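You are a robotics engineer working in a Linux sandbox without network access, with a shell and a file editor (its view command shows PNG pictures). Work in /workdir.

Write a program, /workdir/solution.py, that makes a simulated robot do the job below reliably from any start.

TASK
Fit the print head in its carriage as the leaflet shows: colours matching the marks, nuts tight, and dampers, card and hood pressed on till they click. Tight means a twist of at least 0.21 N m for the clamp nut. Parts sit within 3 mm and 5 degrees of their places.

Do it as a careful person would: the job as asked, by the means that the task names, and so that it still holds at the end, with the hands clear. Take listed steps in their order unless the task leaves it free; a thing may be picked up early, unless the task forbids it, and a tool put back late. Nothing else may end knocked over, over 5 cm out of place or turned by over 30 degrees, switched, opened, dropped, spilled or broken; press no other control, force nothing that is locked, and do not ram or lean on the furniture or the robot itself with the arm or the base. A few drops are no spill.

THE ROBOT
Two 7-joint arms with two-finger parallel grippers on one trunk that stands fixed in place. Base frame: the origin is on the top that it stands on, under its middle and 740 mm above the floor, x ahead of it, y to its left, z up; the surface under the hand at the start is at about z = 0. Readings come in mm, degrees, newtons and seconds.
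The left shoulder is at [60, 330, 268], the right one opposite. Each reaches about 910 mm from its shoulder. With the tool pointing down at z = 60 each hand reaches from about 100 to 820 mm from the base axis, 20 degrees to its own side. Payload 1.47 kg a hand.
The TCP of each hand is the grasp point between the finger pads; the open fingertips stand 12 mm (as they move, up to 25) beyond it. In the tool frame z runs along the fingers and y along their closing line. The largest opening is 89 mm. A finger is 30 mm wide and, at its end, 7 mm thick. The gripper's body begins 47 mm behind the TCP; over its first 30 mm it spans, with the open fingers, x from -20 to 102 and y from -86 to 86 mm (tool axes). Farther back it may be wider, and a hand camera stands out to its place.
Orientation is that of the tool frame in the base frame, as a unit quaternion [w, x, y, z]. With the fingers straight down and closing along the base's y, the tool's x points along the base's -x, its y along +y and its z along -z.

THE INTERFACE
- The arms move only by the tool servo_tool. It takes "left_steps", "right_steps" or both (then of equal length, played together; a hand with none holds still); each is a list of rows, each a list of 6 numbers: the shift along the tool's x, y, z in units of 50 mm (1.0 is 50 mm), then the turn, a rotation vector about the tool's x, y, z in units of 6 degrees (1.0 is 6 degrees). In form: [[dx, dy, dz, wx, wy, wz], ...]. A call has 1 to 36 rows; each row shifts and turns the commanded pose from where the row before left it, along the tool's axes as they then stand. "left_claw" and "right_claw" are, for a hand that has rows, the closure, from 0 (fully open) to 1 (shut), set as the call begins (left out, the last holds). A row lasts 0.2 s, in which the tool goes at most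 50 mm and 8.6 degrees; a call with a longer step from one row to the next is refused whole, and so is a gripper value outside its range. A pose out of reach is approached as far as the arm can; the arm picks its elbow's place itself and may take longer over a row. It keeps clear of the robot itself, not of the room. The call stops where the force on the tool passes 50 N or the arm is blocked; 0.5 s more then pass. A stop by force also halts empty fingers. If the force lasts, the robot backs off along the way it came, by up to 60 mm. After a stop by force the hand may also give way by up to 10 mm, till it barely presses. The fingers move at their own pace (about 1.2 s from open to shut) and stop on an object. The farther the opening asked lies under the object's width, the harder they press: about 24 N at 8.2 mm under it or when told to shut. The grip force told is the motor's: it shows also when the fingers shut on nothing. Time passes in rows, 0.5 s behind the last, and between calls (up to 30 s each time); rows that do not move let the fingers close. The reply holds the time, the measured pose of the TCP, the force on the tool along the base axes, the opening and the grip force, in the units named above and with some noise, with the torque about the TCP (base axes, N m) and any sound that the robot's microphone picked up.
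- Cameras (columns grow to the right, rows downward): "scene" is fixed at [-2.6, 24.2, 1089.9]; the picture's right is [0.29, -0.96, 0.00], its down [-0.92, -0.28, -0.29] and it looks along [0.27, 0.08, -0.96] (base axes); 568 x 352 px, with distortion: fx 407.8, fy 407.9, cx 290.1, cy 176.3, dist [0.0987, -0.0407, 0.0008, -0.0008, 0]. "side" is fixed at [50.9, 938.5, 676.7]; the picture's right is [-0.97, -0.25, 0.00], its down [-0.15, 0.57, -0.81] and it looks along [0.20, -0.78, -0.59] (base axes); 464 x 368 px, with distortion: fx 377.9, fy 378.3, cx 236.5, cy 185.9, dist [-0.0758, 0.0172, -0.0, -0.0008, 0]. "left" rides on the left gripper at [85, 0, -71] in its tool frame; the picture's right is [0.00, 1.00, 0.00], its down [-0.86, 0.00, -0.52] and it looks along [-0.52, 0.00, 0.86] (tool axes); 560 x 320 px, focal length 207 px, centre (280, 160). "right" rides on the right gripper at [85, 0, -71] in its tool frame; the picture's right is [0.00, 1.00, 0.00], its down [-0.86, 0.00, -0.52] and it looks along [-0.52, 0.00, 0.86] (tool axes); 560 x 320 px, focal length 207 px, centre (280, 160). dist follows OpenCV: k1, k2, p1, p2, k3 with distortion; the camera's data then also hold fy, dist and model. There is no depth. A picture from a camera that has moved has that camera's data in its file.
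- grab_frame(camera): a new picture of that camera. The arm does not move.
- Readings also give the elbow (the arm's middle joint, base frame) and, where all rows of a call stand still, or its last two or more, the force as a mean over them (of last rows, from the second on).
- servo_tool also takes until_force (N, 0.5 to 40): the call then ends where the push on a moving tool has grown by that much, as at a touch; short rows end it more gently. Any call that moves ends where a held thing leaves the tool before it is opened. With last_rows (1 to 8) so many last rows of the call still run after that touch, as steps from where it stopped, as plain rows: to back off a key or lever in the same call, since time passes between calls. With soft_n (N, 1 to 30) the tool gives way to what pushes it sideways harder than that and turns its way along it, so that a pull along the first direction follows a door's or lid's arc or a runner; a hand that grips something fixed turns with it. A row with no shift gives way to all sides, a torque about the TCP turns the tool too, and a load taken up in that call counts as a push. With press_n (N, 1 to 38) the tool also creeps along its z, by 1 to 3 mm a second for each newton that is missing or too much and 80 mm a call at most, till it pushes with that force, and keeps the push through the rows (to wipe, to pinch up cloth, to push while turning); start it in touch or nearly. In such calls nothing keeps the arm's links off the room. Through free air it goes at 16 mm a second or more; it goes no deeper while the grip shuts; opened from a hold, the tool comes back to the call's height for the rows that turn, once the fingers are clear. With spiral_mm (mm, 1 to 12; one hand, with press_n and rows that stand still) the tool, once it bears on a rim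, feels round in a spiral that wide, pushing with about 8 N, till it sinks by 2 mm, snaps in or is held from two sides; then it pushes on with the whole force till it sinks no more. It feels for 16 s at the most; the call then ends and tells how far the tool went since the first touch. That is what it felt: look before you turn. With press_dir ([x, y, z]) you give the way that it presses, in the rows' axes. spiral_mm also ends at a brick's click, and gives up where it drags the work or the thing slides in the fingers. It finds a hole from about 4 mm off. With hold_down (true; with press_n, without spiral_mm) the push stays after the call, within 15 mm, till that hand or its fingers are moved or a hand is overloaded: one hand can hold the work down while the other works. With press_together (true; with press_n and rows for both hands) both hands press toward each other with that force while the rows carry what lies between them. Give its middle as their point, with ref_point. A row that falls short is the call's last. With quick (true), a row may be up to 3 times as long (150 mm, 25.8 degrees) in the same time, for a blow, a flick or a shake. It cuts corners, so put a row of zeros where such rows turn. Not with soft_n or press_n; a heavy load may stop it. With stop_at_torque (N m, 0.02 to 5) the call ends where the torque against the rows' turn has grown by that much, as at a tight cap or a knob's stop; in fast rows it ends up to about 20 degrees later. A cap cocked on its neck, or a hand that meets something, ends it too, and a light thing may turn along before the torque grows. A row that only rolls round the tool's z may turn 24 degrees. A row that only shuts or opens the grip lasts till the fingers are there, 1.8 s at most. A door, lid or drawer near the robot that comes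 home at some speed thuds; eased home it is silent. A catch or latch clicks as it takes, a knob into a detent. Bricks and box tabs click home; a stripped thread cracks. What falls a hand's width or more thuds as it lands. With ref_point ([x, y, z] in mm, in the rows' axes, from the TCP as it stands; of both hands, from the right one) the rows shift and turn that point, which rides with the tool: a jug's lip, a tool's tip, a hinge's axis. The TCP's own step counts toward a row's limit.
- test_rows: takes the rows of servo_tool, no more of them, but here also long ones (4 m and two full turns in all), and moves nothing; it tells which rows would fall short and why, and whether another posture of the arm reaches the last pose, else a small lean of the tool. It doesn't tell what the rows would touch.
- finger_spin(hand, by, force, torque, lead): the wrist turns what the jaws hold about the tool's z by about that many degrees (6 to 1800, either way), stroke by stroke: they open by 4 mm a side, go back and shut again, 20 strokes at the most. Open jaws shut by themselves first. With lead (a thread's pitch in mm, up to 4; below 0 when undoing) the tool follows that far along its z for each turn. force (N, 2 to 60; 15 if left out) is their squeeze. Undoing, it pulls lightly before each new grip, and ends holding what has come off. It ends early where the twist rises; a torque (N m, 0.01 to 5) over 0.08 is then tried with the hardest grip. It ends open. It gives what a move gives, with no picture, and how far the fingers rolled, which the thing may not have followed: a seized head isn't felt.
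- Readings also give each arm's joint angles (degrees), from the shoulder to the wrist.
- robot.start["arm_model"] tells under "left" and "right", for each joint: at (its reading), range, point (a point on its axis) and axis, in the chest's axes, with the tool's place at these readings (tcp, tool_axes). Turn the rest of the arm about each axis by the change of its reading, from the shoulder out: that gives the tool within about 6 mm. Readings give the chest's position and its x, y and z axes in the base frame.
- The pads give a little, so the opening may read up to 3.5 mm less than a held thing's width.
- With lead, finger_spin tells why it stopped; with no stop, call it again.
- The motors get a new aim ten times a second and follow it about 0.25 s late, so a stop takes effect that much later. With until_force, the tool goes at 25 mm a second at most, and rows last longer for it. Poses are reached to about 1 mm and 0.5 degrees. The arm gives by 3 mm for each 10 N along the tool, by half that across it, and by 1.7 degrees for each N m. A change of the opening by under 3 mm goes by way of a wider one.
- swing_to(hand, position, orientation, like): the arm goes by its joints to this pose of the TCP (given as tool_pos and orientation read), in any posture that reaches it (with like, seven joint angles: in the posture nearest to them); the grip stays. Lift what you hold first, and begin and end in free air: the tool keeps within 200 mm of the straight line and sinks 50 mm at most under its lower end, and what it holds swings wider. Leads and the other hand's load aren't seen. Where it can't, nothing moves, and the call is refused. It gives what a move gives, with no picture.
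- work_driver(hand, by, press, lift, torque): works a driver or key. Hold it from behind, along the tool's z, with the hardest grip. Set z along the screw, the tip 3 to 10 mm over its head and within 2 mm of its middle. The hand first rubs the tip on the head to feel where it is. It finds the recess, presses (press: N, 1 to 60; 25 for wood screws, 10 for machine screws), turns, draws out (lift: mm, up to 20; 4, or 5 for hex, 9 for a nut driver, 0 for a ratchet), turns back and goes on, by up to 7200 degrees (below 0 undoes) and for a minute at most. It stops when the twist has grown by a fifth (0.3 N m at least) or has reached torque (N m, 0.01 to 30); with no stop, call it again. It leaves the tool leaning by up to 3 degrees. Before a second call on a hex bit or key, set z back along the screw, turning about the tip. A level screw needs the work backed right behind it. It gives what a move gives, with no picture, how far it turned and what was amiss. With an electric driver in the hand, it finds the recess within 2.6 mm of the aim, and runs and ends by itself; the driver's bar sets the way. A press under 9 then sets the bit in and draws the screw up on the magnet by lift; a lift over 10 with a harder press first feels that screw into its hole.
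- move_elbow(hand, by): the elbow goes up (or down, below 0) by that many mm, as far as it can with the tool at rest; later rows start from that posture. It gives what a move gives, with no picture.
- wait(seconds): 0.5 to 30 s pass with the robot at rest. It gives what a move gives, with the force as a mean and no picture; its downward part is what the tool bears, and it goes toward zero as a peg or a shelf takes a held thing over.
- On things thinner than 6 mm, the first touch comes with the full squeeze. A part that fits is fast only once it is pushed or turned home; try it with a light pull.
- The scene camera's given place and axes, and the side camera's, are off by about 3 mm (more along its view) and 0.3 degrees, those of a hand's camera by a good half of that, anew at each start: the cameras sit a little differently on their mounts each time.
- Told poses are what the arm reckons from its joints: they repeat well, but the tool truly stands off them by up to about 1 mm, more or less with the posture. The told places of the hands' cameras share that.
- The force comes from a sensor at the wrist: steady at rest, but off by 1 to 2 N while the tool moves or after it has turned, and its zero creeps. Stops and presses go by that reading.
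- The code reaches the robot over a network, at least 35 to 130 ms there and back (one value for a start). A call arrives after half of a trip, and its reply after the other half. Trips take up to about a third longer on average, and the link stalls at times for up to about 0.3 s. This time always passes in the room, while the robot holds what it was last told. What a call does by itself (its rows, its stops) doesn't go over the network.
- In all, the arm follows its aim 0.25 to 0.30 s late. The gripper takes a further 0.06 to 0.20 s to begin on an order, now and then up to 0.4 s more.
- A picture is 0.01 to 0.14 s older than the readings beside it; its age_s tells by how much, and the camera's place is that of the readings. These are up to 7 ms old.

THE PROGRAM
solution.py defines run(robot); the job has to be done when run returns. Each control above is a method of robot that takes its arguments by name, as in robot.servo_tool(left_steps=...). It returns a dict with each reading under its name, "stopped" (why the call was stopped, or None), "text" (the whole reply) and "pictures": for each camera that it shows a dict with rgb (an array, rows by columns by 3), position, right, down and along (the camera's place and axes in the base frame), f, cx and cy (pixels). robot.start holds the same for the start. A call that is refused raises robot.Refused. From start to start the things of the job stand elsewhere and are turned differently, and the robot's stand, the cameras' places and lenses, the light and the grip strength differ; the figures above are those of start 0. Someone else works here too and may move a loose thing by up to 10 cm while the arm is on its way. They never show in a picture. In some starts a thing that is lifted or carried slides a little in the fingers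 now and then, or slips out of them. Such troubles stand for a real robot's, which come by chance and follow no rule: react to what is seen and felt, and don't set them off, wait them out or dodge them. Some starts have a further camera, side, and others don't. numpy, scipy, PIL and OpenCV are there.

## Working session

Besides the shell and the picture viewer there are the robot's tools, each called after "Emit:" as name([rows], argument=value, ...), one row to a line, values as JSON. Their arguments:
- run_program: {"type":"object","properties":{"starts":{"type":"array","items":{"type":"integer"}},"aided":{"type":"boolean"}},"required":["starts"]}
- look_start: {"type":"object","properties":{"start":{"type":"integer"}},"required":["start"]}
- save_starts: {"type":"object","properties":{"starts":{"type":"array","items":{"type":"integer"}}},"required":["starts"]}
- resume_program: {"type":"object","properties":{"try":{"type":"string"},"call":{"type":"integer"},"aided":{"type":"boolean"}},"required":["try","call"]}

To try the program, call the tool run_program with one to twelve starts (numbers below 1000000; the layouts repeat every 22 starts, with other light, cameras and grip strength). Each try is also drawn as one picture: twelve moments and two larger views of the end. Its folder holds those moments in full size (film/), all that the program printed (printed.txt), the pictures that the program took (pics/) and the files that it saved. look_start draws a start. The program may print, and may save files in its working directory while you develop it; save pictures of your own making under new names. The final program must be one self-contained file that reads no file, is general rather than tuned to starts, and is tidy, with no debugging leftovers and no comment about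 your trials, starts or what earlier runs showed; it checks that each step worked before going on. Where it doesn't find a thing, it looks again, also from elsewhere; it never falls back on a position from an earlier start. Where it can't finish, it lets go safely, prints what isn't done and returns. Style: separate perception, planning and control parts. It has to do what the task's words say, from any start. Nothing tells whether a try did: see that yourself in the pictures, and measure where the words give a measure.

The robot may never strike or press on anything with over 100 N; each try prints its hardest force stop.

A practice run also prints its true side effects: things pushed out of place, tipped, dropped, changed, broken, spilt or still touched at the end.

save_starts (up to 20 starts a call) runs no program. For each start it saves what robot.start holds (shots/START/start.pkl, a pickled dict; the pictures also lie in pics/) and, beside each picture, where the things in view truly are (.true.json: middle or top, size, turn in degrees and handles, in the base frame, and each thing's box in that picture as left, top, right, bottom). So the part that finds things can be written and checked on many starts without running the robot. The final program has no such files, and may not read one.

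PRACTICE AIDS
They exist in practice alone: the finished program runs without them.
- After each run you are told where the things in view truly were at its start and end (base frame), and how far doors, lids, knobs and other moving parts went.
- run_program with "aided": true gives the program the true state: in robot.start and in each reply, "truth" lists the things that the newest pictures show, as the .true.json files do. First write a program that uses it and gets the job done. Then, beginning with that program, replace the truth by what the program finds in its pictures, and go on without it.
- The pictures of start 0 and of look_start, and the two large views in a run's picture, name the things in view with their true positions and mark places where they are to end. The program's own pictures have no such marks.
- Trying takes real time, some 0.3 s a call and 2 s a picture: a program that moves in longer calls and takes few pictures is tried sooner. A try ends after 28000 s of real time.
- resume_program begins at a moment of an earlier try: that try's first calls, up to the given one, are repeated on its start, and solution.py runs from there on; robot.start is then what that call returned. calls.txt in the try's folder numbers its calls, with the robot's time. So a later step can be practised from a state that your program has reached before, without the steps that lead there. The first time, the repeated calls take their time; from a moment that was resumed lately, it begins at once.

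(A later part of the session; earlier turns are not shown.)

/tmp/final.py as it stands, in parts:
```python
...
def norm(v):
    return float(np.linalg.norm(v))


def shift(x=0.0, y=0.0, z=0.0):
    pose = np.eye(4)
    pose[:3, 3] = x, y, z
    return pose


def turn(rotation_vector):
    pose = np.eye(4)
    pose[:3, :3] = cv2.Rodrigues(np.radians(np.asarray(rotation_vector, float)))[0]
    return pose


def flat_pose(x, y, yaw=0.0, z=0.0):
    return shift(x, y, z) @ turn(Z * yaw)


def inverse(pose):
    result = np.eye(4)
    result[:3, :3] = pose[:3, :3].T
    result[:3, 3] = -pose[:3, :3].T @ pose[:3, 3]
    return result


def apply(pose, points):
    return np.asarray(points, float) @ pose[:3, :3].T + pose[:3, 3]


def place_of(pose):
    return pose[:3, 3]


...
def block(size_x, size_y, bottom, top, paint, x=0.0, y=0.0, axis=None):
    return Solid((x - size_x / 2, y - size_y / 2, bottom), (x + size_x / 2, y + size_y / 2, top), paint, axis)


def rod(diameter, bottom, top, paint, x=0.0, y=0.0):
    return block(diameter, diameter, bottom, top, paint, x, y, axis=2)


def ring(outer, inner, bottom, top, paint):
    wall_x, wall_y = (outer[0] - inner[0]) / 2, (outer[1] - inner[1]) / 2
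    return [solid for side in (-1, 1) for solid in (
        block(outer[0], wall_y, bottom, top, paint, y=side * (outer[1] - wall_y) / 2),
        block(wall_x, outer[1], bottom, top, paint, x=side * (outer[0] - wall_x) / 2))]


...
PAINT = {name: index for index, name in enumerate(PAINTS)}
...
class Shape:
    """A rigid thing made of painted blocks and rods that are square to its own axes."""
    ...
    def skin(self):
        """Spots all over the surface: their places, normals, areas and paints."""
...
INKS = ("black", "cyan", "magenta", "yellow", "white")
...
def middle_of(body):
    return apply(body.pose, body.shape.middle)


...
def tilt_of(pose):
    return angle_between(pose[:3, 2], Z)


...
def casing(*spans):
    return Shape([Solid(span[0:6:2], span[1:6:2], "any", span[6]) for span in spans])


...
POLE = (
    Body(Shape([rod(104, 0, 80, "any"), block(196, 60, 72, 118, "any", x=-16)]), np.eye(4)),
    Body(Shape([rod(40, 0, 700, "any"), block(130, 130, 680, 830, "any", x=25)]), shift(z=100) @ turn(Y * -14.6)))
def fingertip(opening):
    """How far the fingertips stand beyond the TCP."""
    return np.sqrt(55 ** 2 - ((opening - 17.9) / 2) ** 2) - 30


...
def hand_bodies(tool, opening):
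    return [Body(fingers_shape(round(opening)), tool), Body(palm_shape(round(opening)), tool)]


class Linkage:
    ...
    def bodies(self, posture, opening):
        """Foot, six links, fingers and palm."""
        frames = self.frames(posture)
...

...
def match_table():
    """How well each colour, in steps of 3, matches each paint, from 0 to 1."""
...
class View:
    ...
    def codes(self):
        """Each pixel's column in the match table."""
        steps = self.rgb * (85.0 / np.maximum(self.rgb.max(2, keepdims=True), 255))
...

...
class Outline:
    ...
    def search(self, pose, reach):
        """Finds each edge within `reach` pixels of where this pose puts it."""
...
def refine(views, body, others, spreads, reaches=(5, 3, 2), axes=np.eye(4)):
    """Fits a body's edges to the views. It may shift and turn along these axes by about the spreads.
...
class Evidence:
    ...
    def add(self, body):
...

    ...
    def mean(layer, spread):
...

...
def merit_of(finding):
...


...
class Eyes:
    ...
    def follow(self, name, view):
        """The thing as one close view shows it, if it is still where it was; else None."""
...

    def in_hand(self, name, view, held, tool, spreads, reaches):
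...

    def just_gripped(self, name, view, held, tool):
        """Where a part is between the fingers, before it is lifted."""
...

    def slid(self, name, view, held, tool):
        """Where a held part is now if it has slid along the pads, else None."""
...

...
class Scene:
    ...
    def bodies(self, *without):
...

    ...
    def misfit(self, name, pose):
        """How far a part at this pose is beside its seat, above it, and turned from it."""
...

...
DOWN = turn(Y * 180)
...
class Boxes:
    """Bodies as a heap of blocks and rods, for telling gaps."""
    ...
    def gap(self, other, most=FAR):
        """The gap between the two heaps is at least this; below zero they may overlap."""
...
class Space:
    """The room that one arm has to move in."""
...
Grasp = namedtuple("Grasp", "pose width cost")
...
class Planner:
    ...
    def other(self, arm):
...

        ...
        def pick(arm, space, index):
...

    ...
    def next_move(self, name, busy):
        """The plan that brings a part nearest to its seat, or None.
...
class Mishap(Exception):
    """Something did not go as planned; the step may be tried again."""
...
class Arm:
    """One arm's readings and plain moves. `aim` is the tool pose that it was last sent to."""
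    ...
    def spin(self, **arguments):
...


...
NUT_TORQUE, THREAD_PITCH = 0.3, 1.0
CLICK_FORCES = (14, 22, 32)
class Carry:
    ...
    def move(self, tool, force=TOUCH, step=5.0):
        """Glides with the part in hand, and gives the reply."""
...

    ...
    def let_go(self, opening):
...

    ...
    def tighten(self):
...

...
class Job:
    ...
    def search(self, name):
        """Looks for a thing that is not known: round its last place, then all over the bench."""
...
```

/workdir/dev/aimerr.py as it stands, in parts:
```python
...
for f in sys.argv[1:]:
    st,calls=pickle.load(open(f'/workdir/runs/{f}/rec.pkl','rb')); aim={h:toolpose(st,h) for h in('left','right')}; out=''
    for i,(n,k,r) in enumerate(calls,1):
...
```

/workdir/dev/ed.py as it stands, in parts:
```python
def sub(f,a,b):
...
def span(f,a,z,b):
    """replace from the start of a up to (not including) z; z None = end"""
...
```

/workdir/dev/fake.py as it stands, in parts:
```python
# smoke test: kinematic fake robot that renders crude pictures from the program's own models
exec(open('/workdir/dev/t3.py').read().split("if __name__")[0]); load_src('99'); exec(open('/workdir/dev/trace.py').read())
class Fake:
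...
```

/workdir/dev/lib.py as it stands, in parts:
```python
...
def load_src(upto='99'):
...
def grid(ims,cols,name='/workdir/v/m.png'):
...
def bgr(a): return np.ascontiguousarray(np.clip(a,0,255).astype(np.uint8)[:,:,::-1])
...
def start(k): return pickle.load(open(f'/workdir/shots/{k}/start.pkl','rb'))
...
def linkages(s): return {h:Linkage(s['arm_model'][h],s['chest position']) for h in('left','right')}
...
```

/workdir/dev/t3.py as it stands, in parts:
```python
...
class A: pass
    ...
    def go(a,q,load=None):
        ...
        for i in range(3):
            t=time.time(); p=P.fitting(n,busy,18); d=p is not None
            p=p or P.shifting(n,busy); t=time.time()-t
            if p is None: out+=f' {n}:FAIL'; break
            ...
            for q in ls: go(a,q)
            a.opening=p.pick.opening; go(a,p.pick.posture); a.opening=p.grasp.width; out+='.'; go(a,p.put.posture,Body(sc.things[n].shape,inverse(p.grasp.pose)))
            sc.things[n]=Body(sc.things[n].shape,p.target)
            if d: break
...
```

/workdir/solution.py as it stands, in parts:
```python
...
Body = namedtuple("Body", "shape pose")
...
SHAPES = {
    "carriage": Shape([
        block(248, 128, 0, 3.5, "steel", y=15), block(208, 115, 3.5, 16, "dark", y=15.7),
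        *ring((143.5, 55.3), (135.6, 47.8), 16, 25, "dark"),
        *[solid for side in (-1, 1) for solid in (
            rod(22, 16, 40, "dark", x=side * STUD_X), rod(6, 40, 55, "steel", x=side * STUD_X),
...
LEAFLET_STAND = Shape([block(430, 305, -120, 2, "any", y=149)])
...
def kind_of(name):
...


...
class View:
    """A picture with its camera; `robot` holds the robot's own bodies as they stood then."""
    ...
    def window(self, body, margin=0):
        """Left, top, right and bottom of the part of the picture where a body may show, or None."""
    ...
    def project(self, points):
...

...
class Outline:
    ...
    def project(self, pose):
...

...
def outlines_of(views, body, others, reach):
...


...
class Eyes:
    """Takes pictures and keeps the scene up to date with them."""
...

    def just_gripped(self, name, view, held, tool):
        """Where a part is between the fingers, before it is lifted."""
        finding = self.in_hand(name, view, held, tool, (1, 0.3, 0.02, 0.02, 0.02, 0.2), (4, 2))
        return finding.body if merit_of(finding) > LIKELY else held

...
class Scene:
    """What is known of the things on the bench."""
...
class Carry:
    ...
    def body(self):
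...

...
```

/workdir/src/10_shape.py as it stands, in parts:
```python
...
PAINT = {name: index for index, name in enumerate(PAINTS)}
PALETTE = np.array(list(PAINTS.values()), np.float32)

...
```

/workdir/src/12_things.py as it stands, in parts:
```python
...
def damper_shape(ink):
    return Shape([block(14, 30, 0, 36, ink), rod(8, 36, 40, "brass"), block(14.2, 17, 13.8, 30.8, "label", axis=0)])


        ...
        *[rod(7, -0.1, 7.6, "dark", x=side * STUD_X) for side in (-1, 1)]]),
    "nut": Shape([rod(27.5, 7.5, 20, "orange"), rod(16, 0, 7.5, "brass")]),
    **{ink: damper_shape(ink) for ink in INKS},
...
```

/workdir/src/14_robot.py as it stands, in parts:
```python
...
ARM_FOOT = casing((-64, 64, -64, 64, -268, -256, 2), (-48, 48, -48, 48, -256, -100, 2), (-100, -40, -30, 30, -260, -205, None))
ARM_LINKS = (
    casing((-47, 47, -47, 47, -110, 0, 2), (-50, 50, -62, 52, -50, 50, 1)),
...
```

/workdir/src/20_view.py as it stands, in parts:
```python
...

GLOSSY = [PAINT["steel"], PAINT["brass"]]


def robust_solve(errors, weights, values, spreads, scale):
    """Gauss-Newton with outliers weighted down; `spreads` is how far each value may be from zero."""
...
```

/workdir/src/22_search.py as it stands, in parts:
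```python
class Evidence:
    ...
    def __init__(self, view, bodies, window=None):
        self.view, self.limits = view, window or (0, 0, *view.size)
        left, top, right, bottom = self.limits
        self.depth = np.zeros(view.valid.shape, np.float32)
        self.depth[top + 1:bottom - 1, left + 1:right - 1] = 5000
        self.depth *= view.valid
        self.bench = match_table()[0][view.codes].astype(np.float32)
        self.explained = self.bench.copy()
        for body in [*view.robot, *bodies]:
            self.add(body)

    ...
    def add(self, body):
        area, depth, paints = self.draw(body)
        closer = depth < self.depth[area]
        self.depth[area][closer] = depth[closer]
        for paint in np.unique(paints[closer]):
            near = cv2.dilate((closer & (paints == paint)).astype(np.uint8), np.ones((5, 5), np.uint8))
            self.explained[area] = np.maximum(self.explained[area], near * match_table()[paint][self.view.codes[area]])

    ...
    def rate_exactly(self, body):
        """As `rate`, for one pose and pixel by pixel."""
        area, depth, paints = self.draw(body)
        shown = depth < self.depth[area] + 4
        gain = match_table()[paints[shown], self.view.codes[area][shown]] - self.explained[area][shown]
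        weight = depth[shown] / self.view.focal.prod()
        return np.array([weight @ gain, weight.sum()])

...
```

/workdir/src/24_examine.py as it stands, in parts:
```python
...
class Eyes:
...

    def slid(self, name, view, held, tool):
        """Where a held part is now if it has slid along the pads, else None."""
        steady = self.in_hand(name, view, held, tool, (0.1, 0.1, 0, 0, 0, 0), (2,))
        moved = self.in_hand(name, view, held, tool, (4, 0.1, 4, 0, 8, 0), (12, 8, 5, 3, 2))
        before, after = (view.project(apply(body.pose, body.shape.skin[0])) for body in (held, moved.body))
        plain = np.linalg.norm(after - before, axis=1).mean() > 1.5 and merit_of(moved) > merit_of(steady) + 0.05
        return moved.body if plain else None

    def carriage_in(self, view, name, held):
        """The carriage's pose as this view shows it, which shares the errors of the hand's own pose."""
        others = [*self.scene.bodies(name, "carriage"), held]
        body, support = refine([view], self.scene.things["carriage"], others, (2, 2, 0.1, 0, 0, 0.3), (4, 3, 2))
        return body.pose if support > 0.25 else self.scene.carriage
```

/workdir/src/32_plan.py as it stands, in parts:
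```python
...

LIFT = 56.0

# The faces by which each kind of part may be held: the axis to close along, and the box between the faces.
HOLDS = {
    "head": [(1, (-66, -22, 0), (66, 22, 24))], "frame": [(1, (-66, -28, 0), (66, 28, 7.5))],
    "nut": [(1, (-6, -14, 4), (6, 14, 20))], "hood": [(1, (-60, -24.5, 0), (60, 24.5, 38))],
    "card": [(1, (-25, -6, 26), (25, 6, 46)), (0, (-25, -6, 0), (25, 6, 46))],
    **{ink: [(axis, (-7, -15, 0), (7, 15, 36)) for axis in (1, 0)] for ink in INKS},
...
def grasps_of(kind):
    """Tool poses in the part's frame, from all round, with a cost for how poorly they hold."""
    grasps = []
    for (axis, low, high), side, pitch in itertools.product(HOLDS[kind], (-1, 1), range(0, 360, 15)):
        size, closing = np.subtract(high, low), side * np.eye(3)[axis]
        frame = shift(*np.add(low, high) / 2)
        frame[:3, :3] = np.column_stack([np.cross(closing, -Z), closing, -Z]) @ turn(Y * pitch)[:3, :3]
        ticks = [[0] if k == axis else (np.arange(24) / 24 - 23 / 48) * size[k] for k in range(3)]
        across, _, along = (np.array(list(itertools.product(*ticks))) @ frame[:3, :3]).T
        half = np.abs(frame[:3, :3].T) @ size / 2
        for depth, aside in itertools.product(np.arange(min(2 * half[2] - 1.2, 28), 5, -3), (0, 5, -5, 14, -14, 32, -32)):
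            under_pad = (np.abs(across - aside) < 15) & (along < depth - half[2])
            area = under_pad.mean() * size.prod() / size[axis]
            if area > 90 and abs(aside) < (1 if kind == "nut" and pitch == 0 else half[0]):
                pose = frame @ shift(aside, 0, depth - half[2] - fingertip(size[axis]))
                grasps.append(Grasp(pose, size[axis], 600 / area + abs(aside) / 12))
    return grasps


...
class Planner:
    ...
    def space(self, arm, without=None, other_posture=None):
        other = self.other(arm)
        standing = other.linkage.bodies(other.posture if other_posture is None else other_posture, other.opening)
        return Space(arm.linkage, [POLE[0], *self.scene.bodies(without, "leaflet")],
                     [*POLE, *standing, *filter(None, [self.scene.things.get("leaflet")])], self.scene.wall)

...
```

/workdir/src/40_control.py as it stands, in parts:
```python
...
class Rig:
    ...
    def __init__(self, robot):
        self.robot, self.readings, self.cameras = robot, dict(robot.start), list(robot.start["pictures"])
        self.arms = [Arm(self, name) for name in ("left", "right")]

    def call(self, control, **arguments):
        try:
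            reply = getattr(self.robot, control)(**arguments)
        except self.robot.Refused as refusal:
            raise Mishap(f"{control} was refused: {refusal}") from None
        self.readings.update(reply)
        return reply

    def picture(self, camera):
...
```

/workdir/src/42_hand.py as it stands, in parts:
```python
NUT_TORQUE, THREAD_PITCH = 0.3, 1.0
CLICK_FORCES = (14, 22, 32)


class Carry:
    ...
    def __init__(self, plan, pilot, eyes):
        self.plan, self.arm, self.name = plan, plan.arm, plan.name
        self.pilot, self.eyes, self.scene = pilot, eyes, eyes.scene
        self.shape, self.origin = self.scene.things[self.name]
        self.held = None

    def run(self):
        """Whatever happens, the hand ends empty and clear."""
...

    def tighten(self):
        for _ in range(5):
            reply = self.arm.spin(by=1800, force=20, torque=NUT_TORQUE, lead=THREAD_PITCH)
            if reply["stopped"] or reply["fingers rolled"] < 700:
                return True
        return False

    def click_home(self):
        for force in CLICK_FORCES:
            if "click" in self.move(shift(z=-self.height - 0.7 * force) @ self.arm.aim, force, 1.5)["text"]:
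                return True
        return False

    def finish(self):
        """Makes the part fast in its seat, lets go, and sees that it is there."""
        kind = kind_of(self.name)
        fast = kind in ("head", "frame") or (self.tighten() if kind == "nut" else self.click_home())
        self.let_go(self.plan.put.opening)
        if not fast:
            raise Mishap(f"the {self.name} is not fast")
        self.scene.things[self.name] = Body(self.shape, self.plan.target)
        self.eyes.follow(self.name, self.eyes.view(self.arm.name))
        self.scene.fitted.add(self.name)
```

```bash
cd /workdir && export OMP_NUM_THREADS=1 && cat > /tmp/a.py <<'E'
exec(open('/workdir/dev/lib.py').read()); load_src('30'); import re
o=pickle.load(open('runs/009_start3/ko.pkl','rb')); K=linkages(start(3)); last=None; why={}
for op,cx,cy,th,rel,z,r,t,lp in o:
    key=(op,cx,cy,th)
    if key!=last: print('\n',key,end=''); last=key
    if z==23: print(f' | {rel}:',end='')
    w=re.search(r'\(row \d+: ([^;]*);',t); w=why.setdefault(w[1] if w else '','abcdef'[len(why)])
    T=flat_pose(cx,cy,th)@shift(r,0,z)@turn(Z*(180+rel))@DOWN
    g=Boxes(hand_bodies(T,op)).gap(Boxes([*POLE,*K['left'].bodies(lp,88),K['right'].bodies(lp,88)[0]]),99)
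    print(f' {r}{w}{g:.0f}',end='')
print(why)
E
python3 /tmp/a.py
```

```text
 (36, 60, 330, -80) | 0: 116a8 116a8 116a8 120a11 | 30: 116b4 116b4 116a4 124a2 | 60: 128b14 128b9 128b2 124a-2 | 90: 132b16 132b16 132b14 128a4
 (36, 60, 330, -45) | 0: 116b8 124a16 132a24 152a44 | 30: 112a-0 124a12 136a23 152a39 | 60: 136b22 136b22 136a22 152a30 | 90: 144b28 144b28 140b24 152a34
 (36, 60, 330, -5) | 0: 152a44 160a52 168a60 176a46 | 30: 152a39 160a47 168a49 176a37 | 60: 152a39 160a47 168a55 176a46 | 90: 152a36 160a44 168a52 176a39
 (36, 0, 0, 10) | 0: 68b-36 68b-41 64b-37 0c-41 | 30: 76b-36 76b-41 76b-31 0c-45 | 60: 88b-36 84b-41 80b-31 0c-52 | 90: 96b-36 96b-41 96b-40 76b-24
 (36, 0, 0, -40) | 0: 68b-36 68b-41 64b-33 0c-45 | 30: 76b-36 76b-38 72b-39 0c-41 | 60: 88b-33 84b-35 80b-40 0c-41 | 90: 96b-24 96b-24 96b-24 76b-23
 (36, 60, -330, 60) | 0: 176b68 168d60 168d60 148e40 | 30: 176b63 168d55 168e55 148e36 | 60: 176b50 168d54 168e54 148e34 | 90: 176b57 168d52 168d52 148e32
 (72, 60, 330, -80) | 0: 116a8 116a8 116a8 120a11 | 30: 116b4 116b4 116a4 124a2 | 60: 136b6 136b6 128b1 124a-2 | 90: 148b14 144b10 140b6 140b6
 (72, 60, 330, -45) | 0: 120b12 120a12 136a28 152a44 | 30: 116b4 124a12 136a23 152a39 | 60: 144b17 144b17 136a12 152a23 | 90: 156b22 156b22 144b10 152a18
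 (72, 60, 330, -5) | 0: 152a44 160a52 168a60 176a46 | 30: 152a39 160a47 168a49 176a37 | 60: 152a24 160a32 168a40 176a46 | 90: 160b26 160a26 168a34 176a39
 (72, 0, 0, 10) | 0: 68b-36 68b-41 64b-34 0c-41 | 30: 76b-36 76b-41 76b-31 0c-45 | 60: 100b-34 96b-36 96b-28 72b-20 | 90: 112b-28 112b-37 100b-34 88b-28
 (72, 0, 0, -40) | 0: 68b-36 68b-41 64b-33 0c-45 | 30: 76b-36 76b-38 76b-34 0c-41 | 60: 100b-28 96b-37 96b-34 72b-28 | 90: 108b-27 108b-27 104b-30 88b-18
 (72, 60, -330, 60) | 0: 176b68 168d60 164e56 148e40 | 30: 176b63 168d55 168d55 148e36 | 60: 176b49 168d42 168e42 148e24 | 90: 176b42 168d34 164e30 148e14{'the arm would meet the other arm': 'a', "the arm would meet the robot's body": 'b', '': 'c', 'joint 4 at its end (1 is at the shoulder)': 'd', 'joint 2, 4 at its end (1 is at the shoulder)': 'e'}
```

```bash
cd /workdir && for s in 16 1; do awk '/not fast/{f=1} f' runs/008_start$s/trace.txt | grep -E "judged|examine|pic|find_any" | head -13 | cut -c1-100; done; grep -h -B2 "= slid" runs/008_start*/trace.txt | grep -v '^--' | awk '{if($2=="judged"){s=s" "$3" "$5" "$6}else{print $3,$4=="None"||$5=="None"?"":"SLID",s; s=""}}' | awk 'NR%2==1' | cut -c1-130
```

```text
  #202 pic left
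  #205 pic left
  = judged  (338.9,263.0,58.9)y-92.8t3.3 L0.06 S0.51 M0.25 
  = judged  (341.1,263.2,60.2)y87.1t6.6 L0.03 S0.49 M0.19 
  = judged  (341.6,262.7,57.1)y86.9t172.1 L-0.03 S0.46 M0.00 
  = judged  (335.6,264.0,46.0)y-93.7t83.0 L-0.09 S0.34 M0.00 
  = judged  (337.6,263.3,51.0)y-93.5t99.7 L-0.07 S0.35 M0.00 
  = judged  (339.1,263.5,58.8)y-93.7t0.0 L0.05 S0.48 M0.22 
  = examine black (339.1,263.5,58.8)y-93.7t0.0 L0.05 S0.48 M0.22 
  = find_anywhere black (-37.9,818.8,20.0)y-163.5t0.0 L0.15 S0.04 M0.06 
   #208 pic left
   #211 pic left
   #212 pic scene
  #206 pic right
  #209 pic right
  = judged  (336.6,-138.0,58.9)y-43.5t2.6 L0.01 S0.46 M0.13 
  = judged  (337.7,-139.0,59.0)y-42.7t4.3 L0.03 S0.50 M0.20 
  = judged  (336.8,-142.2,53.8)y-44.3t93.6 L-0.07 S0.46 M0.00 
  = judged  (337.4,-139.2,59.9)y-42.4t174.4 L-0.05 S0.47 M0.00 
  = judged  (339.7,-139.8,54.0)y-45.2t87.4 L-0.06 S0.41 M0.00 
  = judged  (337.0,-138.6,59.0)y-43.6t0.0 L0.02 S0.47 M0.17 
  = examine black (337.0,-138.6,59.0)y-43.6t0.0 L0.02 S0.47 M0.17 
  = find_anywhere black (-149.0,-184.7,15.0)y107.0t90.0 L-0.08 S0.00 M0.00 
   #212 pic right
   #215 pic right
   #216 pic scene
head   (367.7,-168.5,88.3)y-45.2t0.3 S0.60 M0.53 (367.5,-168.2,87.8)y-45.2t0.2 S0.62 M0.55
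frame   (368.2,-169.5,102.0)y135.4t0.1 S0.62 M0.61 (368.2,-169.5,101.8)y135.4t0.4 S0.65 M0.63
nut   (309.1,-108.2,113.5)y-105.2t0.2 S0.51 M0.53 (307.8,-109.5,111.4)y-105.2t2.2 S0.71 M0.67
nut   (428.4,-230.2,114.1)y-15.2t0.2 S0.16 M0.24 (426.8,-228.6,112.8)y-15.2t2.1 S0.29 M0.36
black   (337.5,-137.5,115.6)y-45.1t0.2 S0.48 M0.45 (335.6,-139.4,112.2)y-45.1t1.4 S0.67 M0.58
head   (339.0,219.5,88.6)y-90.1t0.2 S0.57 M0.53 (339.0,220.0,88.1)y-90.1t0.5 S0.60 M0.56
frame   (339.7,219.8,102.9)y-90.1t0.1 S0.63 M0.62 (339.7,220.1,102.2)y-90.1t0.4 S0.66 M0.64
nut   (339.5,306.1,114.0)y-150.5t0.0 S0.18 M0.26 (339.5,304.6,113.0)y-150.5t0.8 S0.24 M0.33
nut   (339.1,135.0,114.1)y59.9t0.1 S0.35 M0.42 (339.1,133.0,112.6)y59.9t0.3 S0.51 M0.54
black SLID  (339.5,264.4,116.2)y-90.3t0.3 S0.33 M0.35 (338.2,264.4,111.3)y-90.3t2.1 S0.54 M0.52
head   (369.3,-168.7,88.5)y-44.5t0.2 S0.61 M0.57 (369.0,-168.4,88.1)y-44.5t0.1 S0.61 M0.58
frame   (368.1,-168.1,101.8)y135.4t0.2 S0.59 M0.59 (368.0,-168.1,101.4)y135.4t0.3 S0.63 M0.62
nut   (309.9,-109.0,114.0)y105.2t0.1 S0.49 M0.50 (308.3,-110.6,112.0)y105.2t1.7 S0.71 M0.66
nut SLID  (430.0,-229.8,113.8)y15.2t0.2 S0.15 M0.23 (428.6,-228.4,112.9)y15.2t1.7 S0.35 M0.41
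black   (336.8,-138.9,115.8)y-45.0t0.2 S0.57 M0.44 (337.7,-138.0,113.8)y-45.0t0.6 S0.59 M0.45
head SLID  (340.6,219.1,88.8)y-90.1t0.2 S0.10 M0.12 (340.9,219.5,82.0)y-90.1t0.2 S0.62 M0.55
```

```bash
cd /workdir && export OMP_NUM_THREADS=1 OPENBLAS_NUM_THREADS=1 && cat > dev/collect.py <<'E'
# replay a run with ITS OWN solution.py and collect perception cases as plain data
import sys,pickle,numpy as np,io,contextlib
class Stop(Exception): pass
class Play:
    class Refused(Exception): pass
    def __init__(s,st,calls): s.start=st; s.calls=calls; s.i=0
    def __getattr__(s,name):
        def call(**k):
            if s.i>=len(s.calls) or s.calls[s.i][0]!=name: raise Stop(s.i,name)
            s.i+=1; r=s.calls[s.i-1][2]
            if isinstance(r,str): raise s.Refused(r)
            return r
        return call
for f in sys.argv[1:]:
    G={}; exec(open(f'{f}/solution.py').read(),G); st,calls=pickle.load(open(f'{f}/rec.pkl','rb')); P=Play(st,calls); cases=[]; E=G['Eyes']
    pic=G['Rig'].picture
    def picture(s,c): s.last=pic(s,c); return s.last
    G['Rig'].picture=picture; vw=E.view
    def view(s,c):
        v=vw(s,c); v.raw=dict(n=P.i,camera=c,picture=s.rig.last,arms={a.name:(a.posture,a.opening,a.tool) for a in s.rig.arms}); return v
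    E.view=view
    def hook(m):
        fn=getattr(E,m,None)
        def w(s,name,views,*a,**k):
            c=dict(run=f,what=m,name=name,views=[v.raw for v in (views if isinstance(views,list) else [views])],mounts=dict(s.mounts),things={n:b.pose for n,b in s.scene.things.items()},fitted=set(s.scene.fitted),bench=s.scene.bench,held=getattr(a[0],'pose',None) if a else None)
            r=fn(s,name,views,*a,**k); b=s.scene.things.get(name) if m=='examine' else r; c['result']=getattr(b,'pose',None); cases.append(c); return r
        if fn: setattr(E,m,w)
    for m in('examine','follow','just_gripped','slid','sits'): hook(m)
    with contextlib.redirect_stdout(io.StringIO()):
        try: G['_run'](P)
        except Exception as e: print(f,repr(e),file=sys.stderr)
    pickle.dump(cases,open(f'{f}/cases.pkl','wb'))
E
cat >> dev/lib.py <<'E'
_K=None
def load_cases(pat): return [c for f in sorted(glob.glob(f'/workdir/runs/{pat}/cases.pkl')) for c in pickle.load(open(f,'rb'))]
def case_views(c):
    global _K; _K=_K or linkages(start(0))
    return [View(r['picture'],r['camera'],c['mounts'][r['camera']],[*POLE,*(b for h,(q,o,T) in r['arms'].items() for b in _K[h].bodies(q,o)[:-2]+hand_bodies(T,o))]) for r in c['views']]
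def case_scene(c):
    s=Scene(); s.things={n:Body(LEAFLET_STAND if n=='leaflet' else SHAPES[kind_of(n)],p) for n,p in c['things'].items()}; s.fitted=set(c['fitted']); s.bench=c['bench']; return s
def case_eyes(c):
    e=Eyes.__new__(Eyes); e.scene=case_scene(c); e.mounts=c['mounts']; e.phantoms=[]; return e
def edge_pic(v,body,others,size=390,half=None):
    l,t,r,b=v.window(body); c=np.array([l+r,t+b])/2; half=half or max(r-l,b-t)/2+6; sc=size/2/half
    M=np.array([[sc,0,size/2-sc*c[0]],[0,sc,size/2-sc*c[1]]]); im=cv2.warpAffine(bgr(v.rgb),M,(size,size),flags=cv2.INTER_CUBIC)
    for o in outlines_of([v],body,others,2):
        for p in o.project(body.pose)[0]: cv2.circle(im,tuple((M@[*p,1]*8).astype(int)),10,(0,255,0),-1,cv2.LINE_AA,3)
    return im
E
python3 dev/collect.py runs/008_start1 runs/008_start3 & python3 dev/collect.py runs/008_start16 runs/008_start21; wait
cat > /tmp/a.py <<'E'
exec(open('/workdir/dev/lib.py').read()); load_src('29')
C=load_cases('008_start21'); ims=[]
for what,name in(('just_gripped','nut 1'),('slid','nut 2'),('follow','nut 2'),('just_gripped','head'),('just_gripped','black'),('examine','yellow'),('examine','black'),('just_gripped','frame')):
    c=next(c for c in C if c['what']==what and c['name']==name); s=case_scene(c)
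    ims.append(edge_pic(case_views(c)[0],Body(SHAPES[kind_of(name)],c['result'] if c['result'] is not None else c['held']),s.bodies(name)))
grid(ims,4)
E
python3 /tmp/a.py
```

```text
(no output)
```

View /workdir/v/m.png

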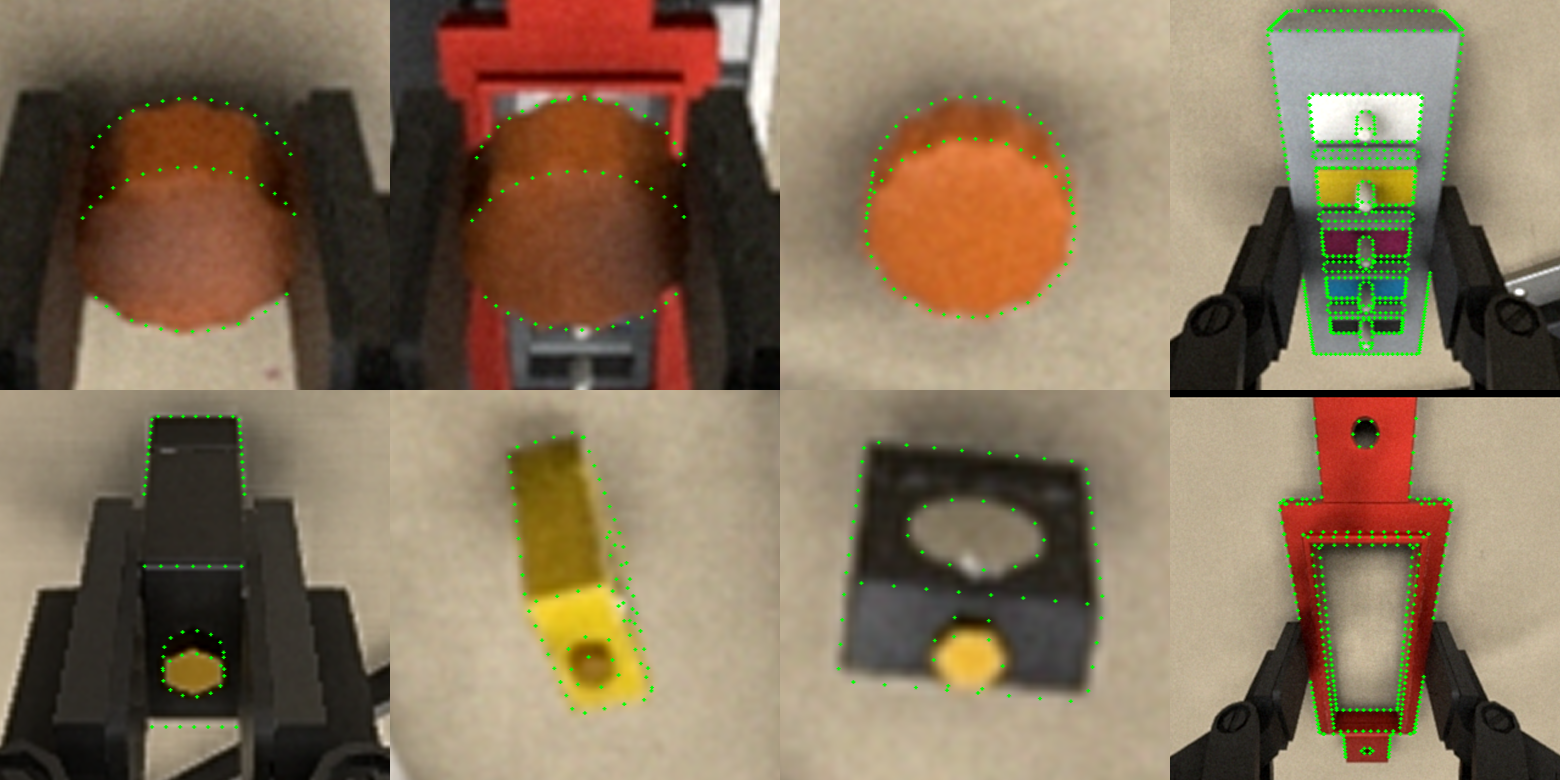

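```bash
cd /workdir && export OMP_NUM_THREADS=1 OPENBLAS_NUM_THREADS=1 && cat > dev/fitshape.py <<'E'
exec(open('/workdir/dev/lib.py').read()); load_src('29')
M={'damper':(INKS,dict(sx=14,sy=30,top=34.5,cd=8,ct=39.5,ld=17.5,lz=22),lambda k,p:Shape([block(p['sx'],p['sy'],0,p['top'],k),rod(p['cd'],p['top'],p['ct'],'brass'),block(p['sx']+.2,p['ld'],p['lz']-p['ld']/2,p['lz']+p['ld']/2,'label',axis=0)])),
'nut':(['nut'],dict(d=27,b=7.5,t=20,h=16),lambda k,p:Shape([rod(p['d'],p['b'],p['t'],'orange'),rod(p['h'],0,p['b'],'brass')])),
'card':(['card'],dict(w=50,by=14,bz=10,my=2,tz=30,ty=12,t=46,tw=50,cw=10,cx=15,c0=15,c1=26,cy=4.5),lambda k,p:Shape([block(p['w'],p['by'],0,p['bz'],'green'),block(p['w'],p['my'],p['bz'],p['tz'],'green'),block(p['tw'],p['ty'],p['tz'],p['t'],'green'),*[block(p['cw'],p['cy'],p['c0'],p['c1'],'black',x=x*p['cx']) for x in(-1,0,1)]])),
'hood':(['hood'],dict(x=121,y=49,ix=115,iy=43,r=7,t=38,gx=120.8,gy=48.8),lambda k,p:Shape([*ring((p['x'],p['y']),(p['ix'],p['iy']),0,p['r'],'black'),block(p['gx'],p['gy'],p['r'],p['t'],'glass')]))}
C=load_cases(sys.argv[1])
for m in sys.argv[2:]:
    kinds,p,mk=M[m]
    cs=[c for c in C if kind_of(c['name']) in kinds and c['what'] in('examine','follow','just_gripped') and c['result'] is not None and abs(c['result'][2,3])<1 and tilt_of(c['result'])<2]
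    cs=cs[::len(cs)//24+1]; D=[(kind_of(c['name']),case_views(c),c['result'],case_scene(c).bodies(c['name'])) for c in cs]
    def sc(p):
        S={k:mk(k,p) for k in kinds}; return np.mean([refine(v,Body(S[k],P),o,(1,1,0,0,0,2),(2,2))[1] for k,v,P,o in D])
    best=sc(p); print(m,len(D),round(best,3))
    for st in (1,.5,.5,.25):
        for k in p:
            for d in(st,-st):
                q={**p,k:p[k]+d}; s=sc(q)
                if s>best: best,p=s,q; break
    print(round(best,3),p,flush=True)
E
python3 dev/fitshape.py '008*' damper & python3 dev/fitshape.py '008*' nut hood; wait
```

```text
nut 18 0.512
0.548 {'d': 27.5, 'b': 8.75, 't': 19.25, 'h': 17.5}
damper 8 0.765
0.828 {'sx': 13.25, 'sy': 29.25, 'top': 35.25, 'cd': 7.5, 'ct': 39.75, 'ld': 16.5, 'lz': 22.5}
hood 3 0.727
0.798 {'x': 121.5, 'y': 49.5, 'ix': 114.75, 'iy': 43.25, 'r': 7.25, 't': 37.0, 'gx': 121.8, 'gy': 49.55}
```

```bash
cd /workdir && export OMP_NUM_THREADS=1 OPENBLAS_NUM_THREADS=1 && python3 - <<'E'
exec(open('/workdir/dev/ed.py').read())
sub('12','block(14, 30, 0, 36, ink), rod(8, 36, 40, "brass"), block(14.2, 17, 13.8, 30.8, "label", axis=0)','block(13.5, 29.5, 0, 35, ink), rod(7.5, 35, 39.7, "brass"), block(13.9, 17, 14, 31, "label", axis=0)')
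sub('12','rod(27.5, 7.5, 20, "orange"), rod(16, 0, 7.5, "brass")','rod(27, 8.5, 19.3, "orange"), rod(17, 0, 8.5, "brass")')
E
cat > /tmp/a.py <<'E'
exec(open('/workdir/dev/lib.py').read()); load_src('29')
for c in load_cases(sys.argv[1]):
    if c['what'] not in('just_gripped','slid'): continue
    e=case_eyes(c); v=case_views(c)[0]; n=c['name']; T=c['views'][0]['arms'][v.camera][2]; sh=SHAPES[kind_of(n)]
    if c['what']=='just_gripped':
        held=inverse(T)@e.just_gripped(n,v,Body(sh,c['held']),T).pose; print('\n',c['run'][-2:],n.ljust(6),place_of(held)[:2].round(1),end='')
    b=Body(sh,T@held); s=e.in_hand(n,v,b,T,(0.1,0.1,0,0,0,0),(2,)); m=e.in_hand(n,v,b,T,(4,0.1,4,0,8,0),(12,8,5,3,2)); z=e.in_hand(n,v,b,T,(0,0.1,6,0,0,0),(12,8,5,3,2))
    d=T[:3,:3].T@(middle_of(m.body)-middle_of(b)); dz=(middle_of(b)-middle_of(z.body))[2]
    print(f' | {s.support:.2f} z{dz:.1f}:{z.support:.2f} f{d[0]:.1f},{d[2]:.1f}:{m.support:.2f}',end='')
E
python3 /tmp/a.py '008*'
```

```text
 t1 head   [ 4.6 -0.1] | 0.58 z0.2:0.58 f-0.2,0.3:0.59 | 0.60 z-0.0:0.59 f-0.4,0.5:0.62 | 0.60 z-0.2:0.59 f-0.5,0.4:0.62
 t1 frame  [-4.7 -0.2] | 0.68 z-0.4:0.70 f0.1,-0.4:0.72 | 0.62 z0.0:0.62 f0.1,0.2:0.65 | 0.57 z0.1:0.57 f-0.0,0.2:0.59
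 t1 nut 1  [0.8 0.1] | 0.36 z0.0:0.36 f0.0,-0.0:0.36 | 0.49 z0.7:0.60 f0.1,0.8:0.72 | 0.42 z0.2:0.43 f0.8,-0.4:0.44
 t1 nut 2  [0.  0.1] | 0.37 z-0.0:0.37 f0.3,-0.2:0.38 | 0.22 z0.1:0.23 f-0.0,0.1:0.24 | 0.31 z-0.1:0.31 f1.0,-1.0:0.33
 t1 black  [1.4 0.1] | 0.76 z0.1:0.76 f-0.3,0.4:0.77 | 0.66 z-0.3:0.68 f-0.6,0.3:0.69 | 0.54 z-0.2:0.55 f-0.3,0.0:0.55
 16 head   [ 0.5 -0.4] | 0.55 z-0.0:0.55 f0.1,-0.1:0.55 | 0.57 z-0.2:0.58 f-0.6,0.5:0.60 | 0.59 z-0.2:0.60 f-0.5,0.4:0.63
 16 frame  [ 0.1 -0. ] | 0.59 z0.4:0.61 f-0.2,0.6:0.62 | 0.63 z0.4:0.65 f-0.3,0.7:0.67 | 0.58 z0.4:0.59 f-0.2,0.6:0.61
 16 nut 1  [-0.2 -0. ] | 0.32 z0.1:0.32 f0.8,-0.4:0.31 | 0.21 z0.9:0.24 f1.2,-0.6:0.29 | 0.23 z0.2:0.24 f0.7,-0.2:0.26
 16 nut 2  [-0.8 -0. ] | 0.36 z-0.1:0.36 f0.8,-0.6:0.37 | 0.37 z-0.1:0.35 f0.1,-0.1:0.38 | 0.35 z0.0:0.35 f0.7,-0.5:0.36
 16 black  [0.3 0.1] | 0.47 z0.1:0.47 f-0.4,0.7:0.46 | 0.33 z2.7:0.55 f1.1,1.8:0.55 | 0.20 z2.9:0.43 f0.5,2.5:0.43
 21 head   [ 0.  -0.4] | 0.58 z0.1:0.58 f-0.2,0.3:0.58 | 0.61 z-0.2:0.60 f-0.5,0.4:0.61 | 0.62 z0.2:0.61 f-0.3,0.5:0.62
 21 frame  [ 0.4 -0.4] | 0.59 z0.3:0.60 f-0.1,0.3:0.62 | 0.59 z0.3:0.60 f0.1,0.4:0.63 | 0.53 z0.2:0.55 f0.1,0.3:0.56
 21 nut 1  [-0.1 -0.1] | 0.42 z-0.1:0.42 f-0.2,0.1:0.40 | 0.57 z0.3:0.58 f-0.4,0.8:0.69 | 0.41 z0.3:0.43 f1.6,-0.8:0.47
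 21 nut 2  [ 1.1 -0.1] | 0.35 z0.0:0.35 f0.5,-0.2:0.34 | 0.23 z-0.5:0.26 f0.0,-0.3:0.31 | 0.21 z-0.7:0.23 f0.4,-1.0:0.26
 21 black  [ 0.9 -0.2] | 0.84 z0.0:0.84 f-0.1,0.1:0.84 | 0.58 z0.3:0.59 f0.2,0.1:0.59 | 0.50 z0.2:0.51 f-0.7,0.8:0.51
 t3 head   [0.7 0.1] | 0.52 z0.4:0.54 f-0.9,1.5:0.57 | 0.10 z6.3:0.59 f-0.4,6.8:0.62 | 0.09 z6.4:0.61 f-0.3,6.8:0.63
```

```bash
cd /workdir && export OMP_NUM_THREADS=1 OPENBLAS_NUM_THREADS=1 && python3 - <<'E'
exec(open('/workdir/dev/ed.py').read())
sub('14','ARM_LINKS = (','FOOT_GUARD = casing((-95, 95, -95, 95, -268, -220, 2))  # The robot lets no finger come nearer to a foot.\nARM_LINKS = (')
sub('32','''        return Space(arm.linkage, [POLE[0], *self.scene.bodies(without, "leaflet")],
                     [*POLE, *standing, *filter''','''        guards = [Body(FOOT_GUARD, shift(*each.linkage.shoulder)) for each in self.arms]
        return Space(arm.linkage, [POLE[0], *self.scene.bodies(without, "leaflet")],
                     [*POLE, *standing, *guards, *filter''')
sub('32','''    "head": [(1, (-66, -22, 0), (66, 22, 24))], "frame": [(1, (-66, -28, 0), (66, 28, 7.5))],
''','''    "head": [(1, (-66, -22, 0), (66, 22, 24))],
    "frame": [(1, (-66, -28, 0), (66, 28, 7.5)), (1, (74, -14, 0), (99, 14, 7.5)), (1, (-99, -14, 0), (-74, 14, 7.5))],
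''')
sub('32','(0, 5, -5, 14, -14, 32, -32)):','ASIDES):')
sub('32','''            if area > 90 and abs(aside) < (1 if kind == "nut" and pitch == 0 else half[0]):
                pose = frame @ shift(aside, 0, depth - half[2] - fingertip(size[axis]))
                grasps.append(Grasp(pose, size[axis], 600 / area + abs(aside) / 12))''','''            centred = kind == "nut" and pitch == 0 or frame[0, 3] != 0
            if area > 90 and abs(aside) < (1 if centred else half[0]):
                pose = frame @ shift(aside, 0, depth - half[2] - fingertip(size[axis]))
                grasps.append(Grasp(pose, size[axis], 600 / area + abs(aside + frame[0, 3]) / 12))''')
sub('32','LIFT = 56.0\n','LIFT = 56.0\nASIDES = (0, 5, -5, 14, -14, 32, -32, 50, -50)\n')
span('24','    def slid','    def carriage_in','''    def slid(self, name, view, held, tool):
        """Where a held part is now if it has slid along the pads, else None. The simpler account is preferred."""
        steady = self.in_hand(name, view, held, tool, (0.1, 0.1, 0, 0, 0, 0), (2,))
        sunk, free = (self.in_hand(name, view, held, tool, spreads, (12, 8, 5, 3, 2))
                      for spreads in ((0, 0.1, 6, 0, 0, 0), (4, 0.1, 6, 0, 8, 0)))
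        moved = free if merit_of(free) > merit_of(sunk) + 0.06 else sunk
        before, after = (view.project(apply(body.pose, body.shape.skin[0])) for body in (held, moved.body))
        plain = np.linalg.norm(after - before, axis=1).mean() > 1.3 and merit_of(moved) > merit_of(steady) + 0.07
        return moved.body if plain else None

''')
# camouflage
sub('22','''        self.explained = self.bench.copy()
''','''        self.explained, self.dark = self.bench.copy(), np.zeros(view.valid.shape, bool)
''')
sub('22','''        self.depth[area][closer] = depth[closer]
''','''        self.depth[area][closer], self.dark[area][closer] = depth[closer], np.isin(paints[closer], DARK)
''')
sub('22','''        """As `rate`, for one pose and pixel by pixel."""''','''        """As `rate`, for one pose and pixel by pixel. Black before a dark thing counts for a little."""''')
sub('22','''        gain = match_table()[paints[shown], self.view.codes[area][shown]] - self.explained[area][shown]
''','''        explained = self.explained[area] * np.where(self.dark[area] & np.isin(paints, DARK), 0.65, 1)
        gain = match_table()[paints[shown], self.view.codes[area][shown]] - explained[shown]
''')
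sub('20','\n\nGLOSSY = [PAINT["steel"], PAINT["brass"]]\n','')
sub('10','PALETTE = np','GLOSSY, DARK = [PAINT["steel"], PAINT["brass"]], [PAINT["black"], PAINT["dark"], PAINT["grey"]]\nPALETTE = np')
sub('40','''        self.arms = [Arm(self, name) for name in ("left", "right")]
''','''        self.arms, self.clicks = [Arm(self, name) for name in ("left", "right")], 0
''')
sub('40','''        self.readings.update(reply)
''','''        self.readings.update(reply)
        self.clicks += any(sound in str(reply.get("heard")) for sound in ("click", "snap"))
''')
sub('42','''        self.held = None

    def run''','''        self.held, self.clicks_before = None, self.arm.rig.clicks

    def run''')
span('42','    def tighten',None,'''    def tighten(self):
        """Screws the nut down till the wrist feels the full twist; tells whether that was at the thread's end."""
        for _ in range(5):
            if "rose to the torque" in self.arm.spin(by=1800, force=20, torque=NUT_TORQUE, lead=THREAD_PITCH)["text"]:
                return self.height < 4
        return False

    def click_home(self):
        """Presses ever harder till the part has clicked; if no click is heard, tries it with a light pull."""
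        for force in CLICK_FORCES:
            self.move(shift(z=-self.height - GIVE * force) @ self.arm.aim, force, 1.5)
            if self.arm.rig.clicks > self.clicks_before:
                return True
        return bool(self.move(shift(z=5) @ self.arm.aim, 2.5, 0.5)["stopped"])

    def finish(self):
        """Makes the part fast in its seat, lets go, and sees that it is there."""
        kind, scene = kind_of(self.name), self.scene
        only_laid_in = kind in ("head", "frame")
        fast = only_laid_in or (self.tighten() if kind == "nut" else self.click_home())
        self.let_go(self.plan.put.opening)
        if not fast:
            raise Mishap(f"the {self.name} is not fast")
        scene.things[self.name] = Body(self.shape, self.plan.target)
        seen = self.eyes.follow(self.name, self.eyes.view(self.arm.name))
        if only_laid_in and (seen is None or scene.misfit(self.name, seen.pose)[0] > 3):
            raise Mishap(f"the {self.name} is not seen in its seat")
        scene.things[self.name] = seen if only_laid_in else scene.things[self.name]
        scene.fitted.add(self.name)
''')
sub('42','CLICK_FORCES = (14, 22, 32)\n','CLICK_FORCES = (12, 20, 30)\nGIVE = 0.8  # The arm gives by less than so many mm for each newton.\n')
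E
sed -i 's/P.parking(\(.*\)\]))$/P.parkings(\1])[0])/' dev/t3.py; python3 - <<'E'
exec(open('/workdir/dev/ed.py').read())
sub('dev/t3.py','''p=P.fitting(n,busy,18); d=p is not None
            p=p or P.shifting(n,busy); t=time.time()-t''','''p=P.next_move(n,busy); t=time.time()-t; d=p and p.name==n and sc.misfit(n,p.target)[0]<1''')
sub('dev/t3.py','a.opening=p.pick.opening; go(a','go(P.other(a),p.parking); a.opening=p.pick.opening; go(a')
sub('dev/t3.py','sc.things[n]=Body(sc.things[n].shape,p.target)','sc.things[p.name]=Body(sc.things[p.name].shape,p.target); d and sc.fitted.add(n)')
E
timeout 570 python3 dev/t3.py 3 0 1 2 4 5 6 7 8 9 10 > /tmp/o1 2>&1 & timeout 570 python3 dev/t3.py 11 12 13 14 15 16 17 18 19 20 21 >/tmp/o2 2>&1; wait; cut -c1-260 /tmp/o1 /tmp/o2
```

```text
3 fr>L18/0/0f:.2 11
0 heL8f:. ye>L12/0/0f(6s):2. 18
1 nuR8:. ma>R11/30/60:.2 15
2 nuR8:. ma>R13/30/60:.2 wh>R9/30/60(3s):.2 19
4 heL11f:. cyR7:3. maR3:3. 14
5 he>R14/30/30(3s):2.2 17
6 nuR10:. blR5:3222. yeL9f:2.2 19
7 heL8f:.2 nuR8:2. ye>L3/0/0:. ye>R15/30/60:2.2 whR4:3. 17
8 nuR8:22. nuR9:. blR2:3. cy>R10/30/30(11s):. ma>R4/0/0:2. ma>R5/0/0:. ma>R5/0/0:. wh>R11/30/30(8s):.7 whR4:.5 49
9 heL8f:.2 12
10 heL10f:.2 blR3:3. cyL11f:. 11
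11 frR9:22. wh>R10/30/30(10s):2.4 whR3:.3 caR6:333.2 40
12 heL9f:2. cyL9f:2.2 15
   X 13 nut 2 right [135.  10.  -8. 130.   2.  40.  36.] [60. 40. 33. 40. 40.] [ 72.  14.  -6. 116.   2.  50.  20.] [104.  40.  40.  40.  40.] [-20. -35.] [ 60.  18. -53.  40.  40.]
13 heL9f:. nu>R15/15/15(6s):3.4 nuR5:.X cy>L21/60/30f:2.2 maL9f:2.2 ye>L3/0/0:. ye>L15/45/45:2.2 caL8:2.2 38
14 nut 2:FAIL maR8:322.2 ye>R6/15/15(7s):. whL14f:2.2 28
15 nu>L16/30/30(4s):. yeR6(3s):. wh>R8/0/0(15s):332.3 whR3:.4 47
16 11
17 blL11f:2. caL9f:25.3 21
18 nuL9:. cyR10:2.2 maR3:3. 15
19 nu>L15/30/30(4s):.3 nuL6:.4 nuL10f:. caR3:3. 22
20 heR10f:22.2 14
21 13
```

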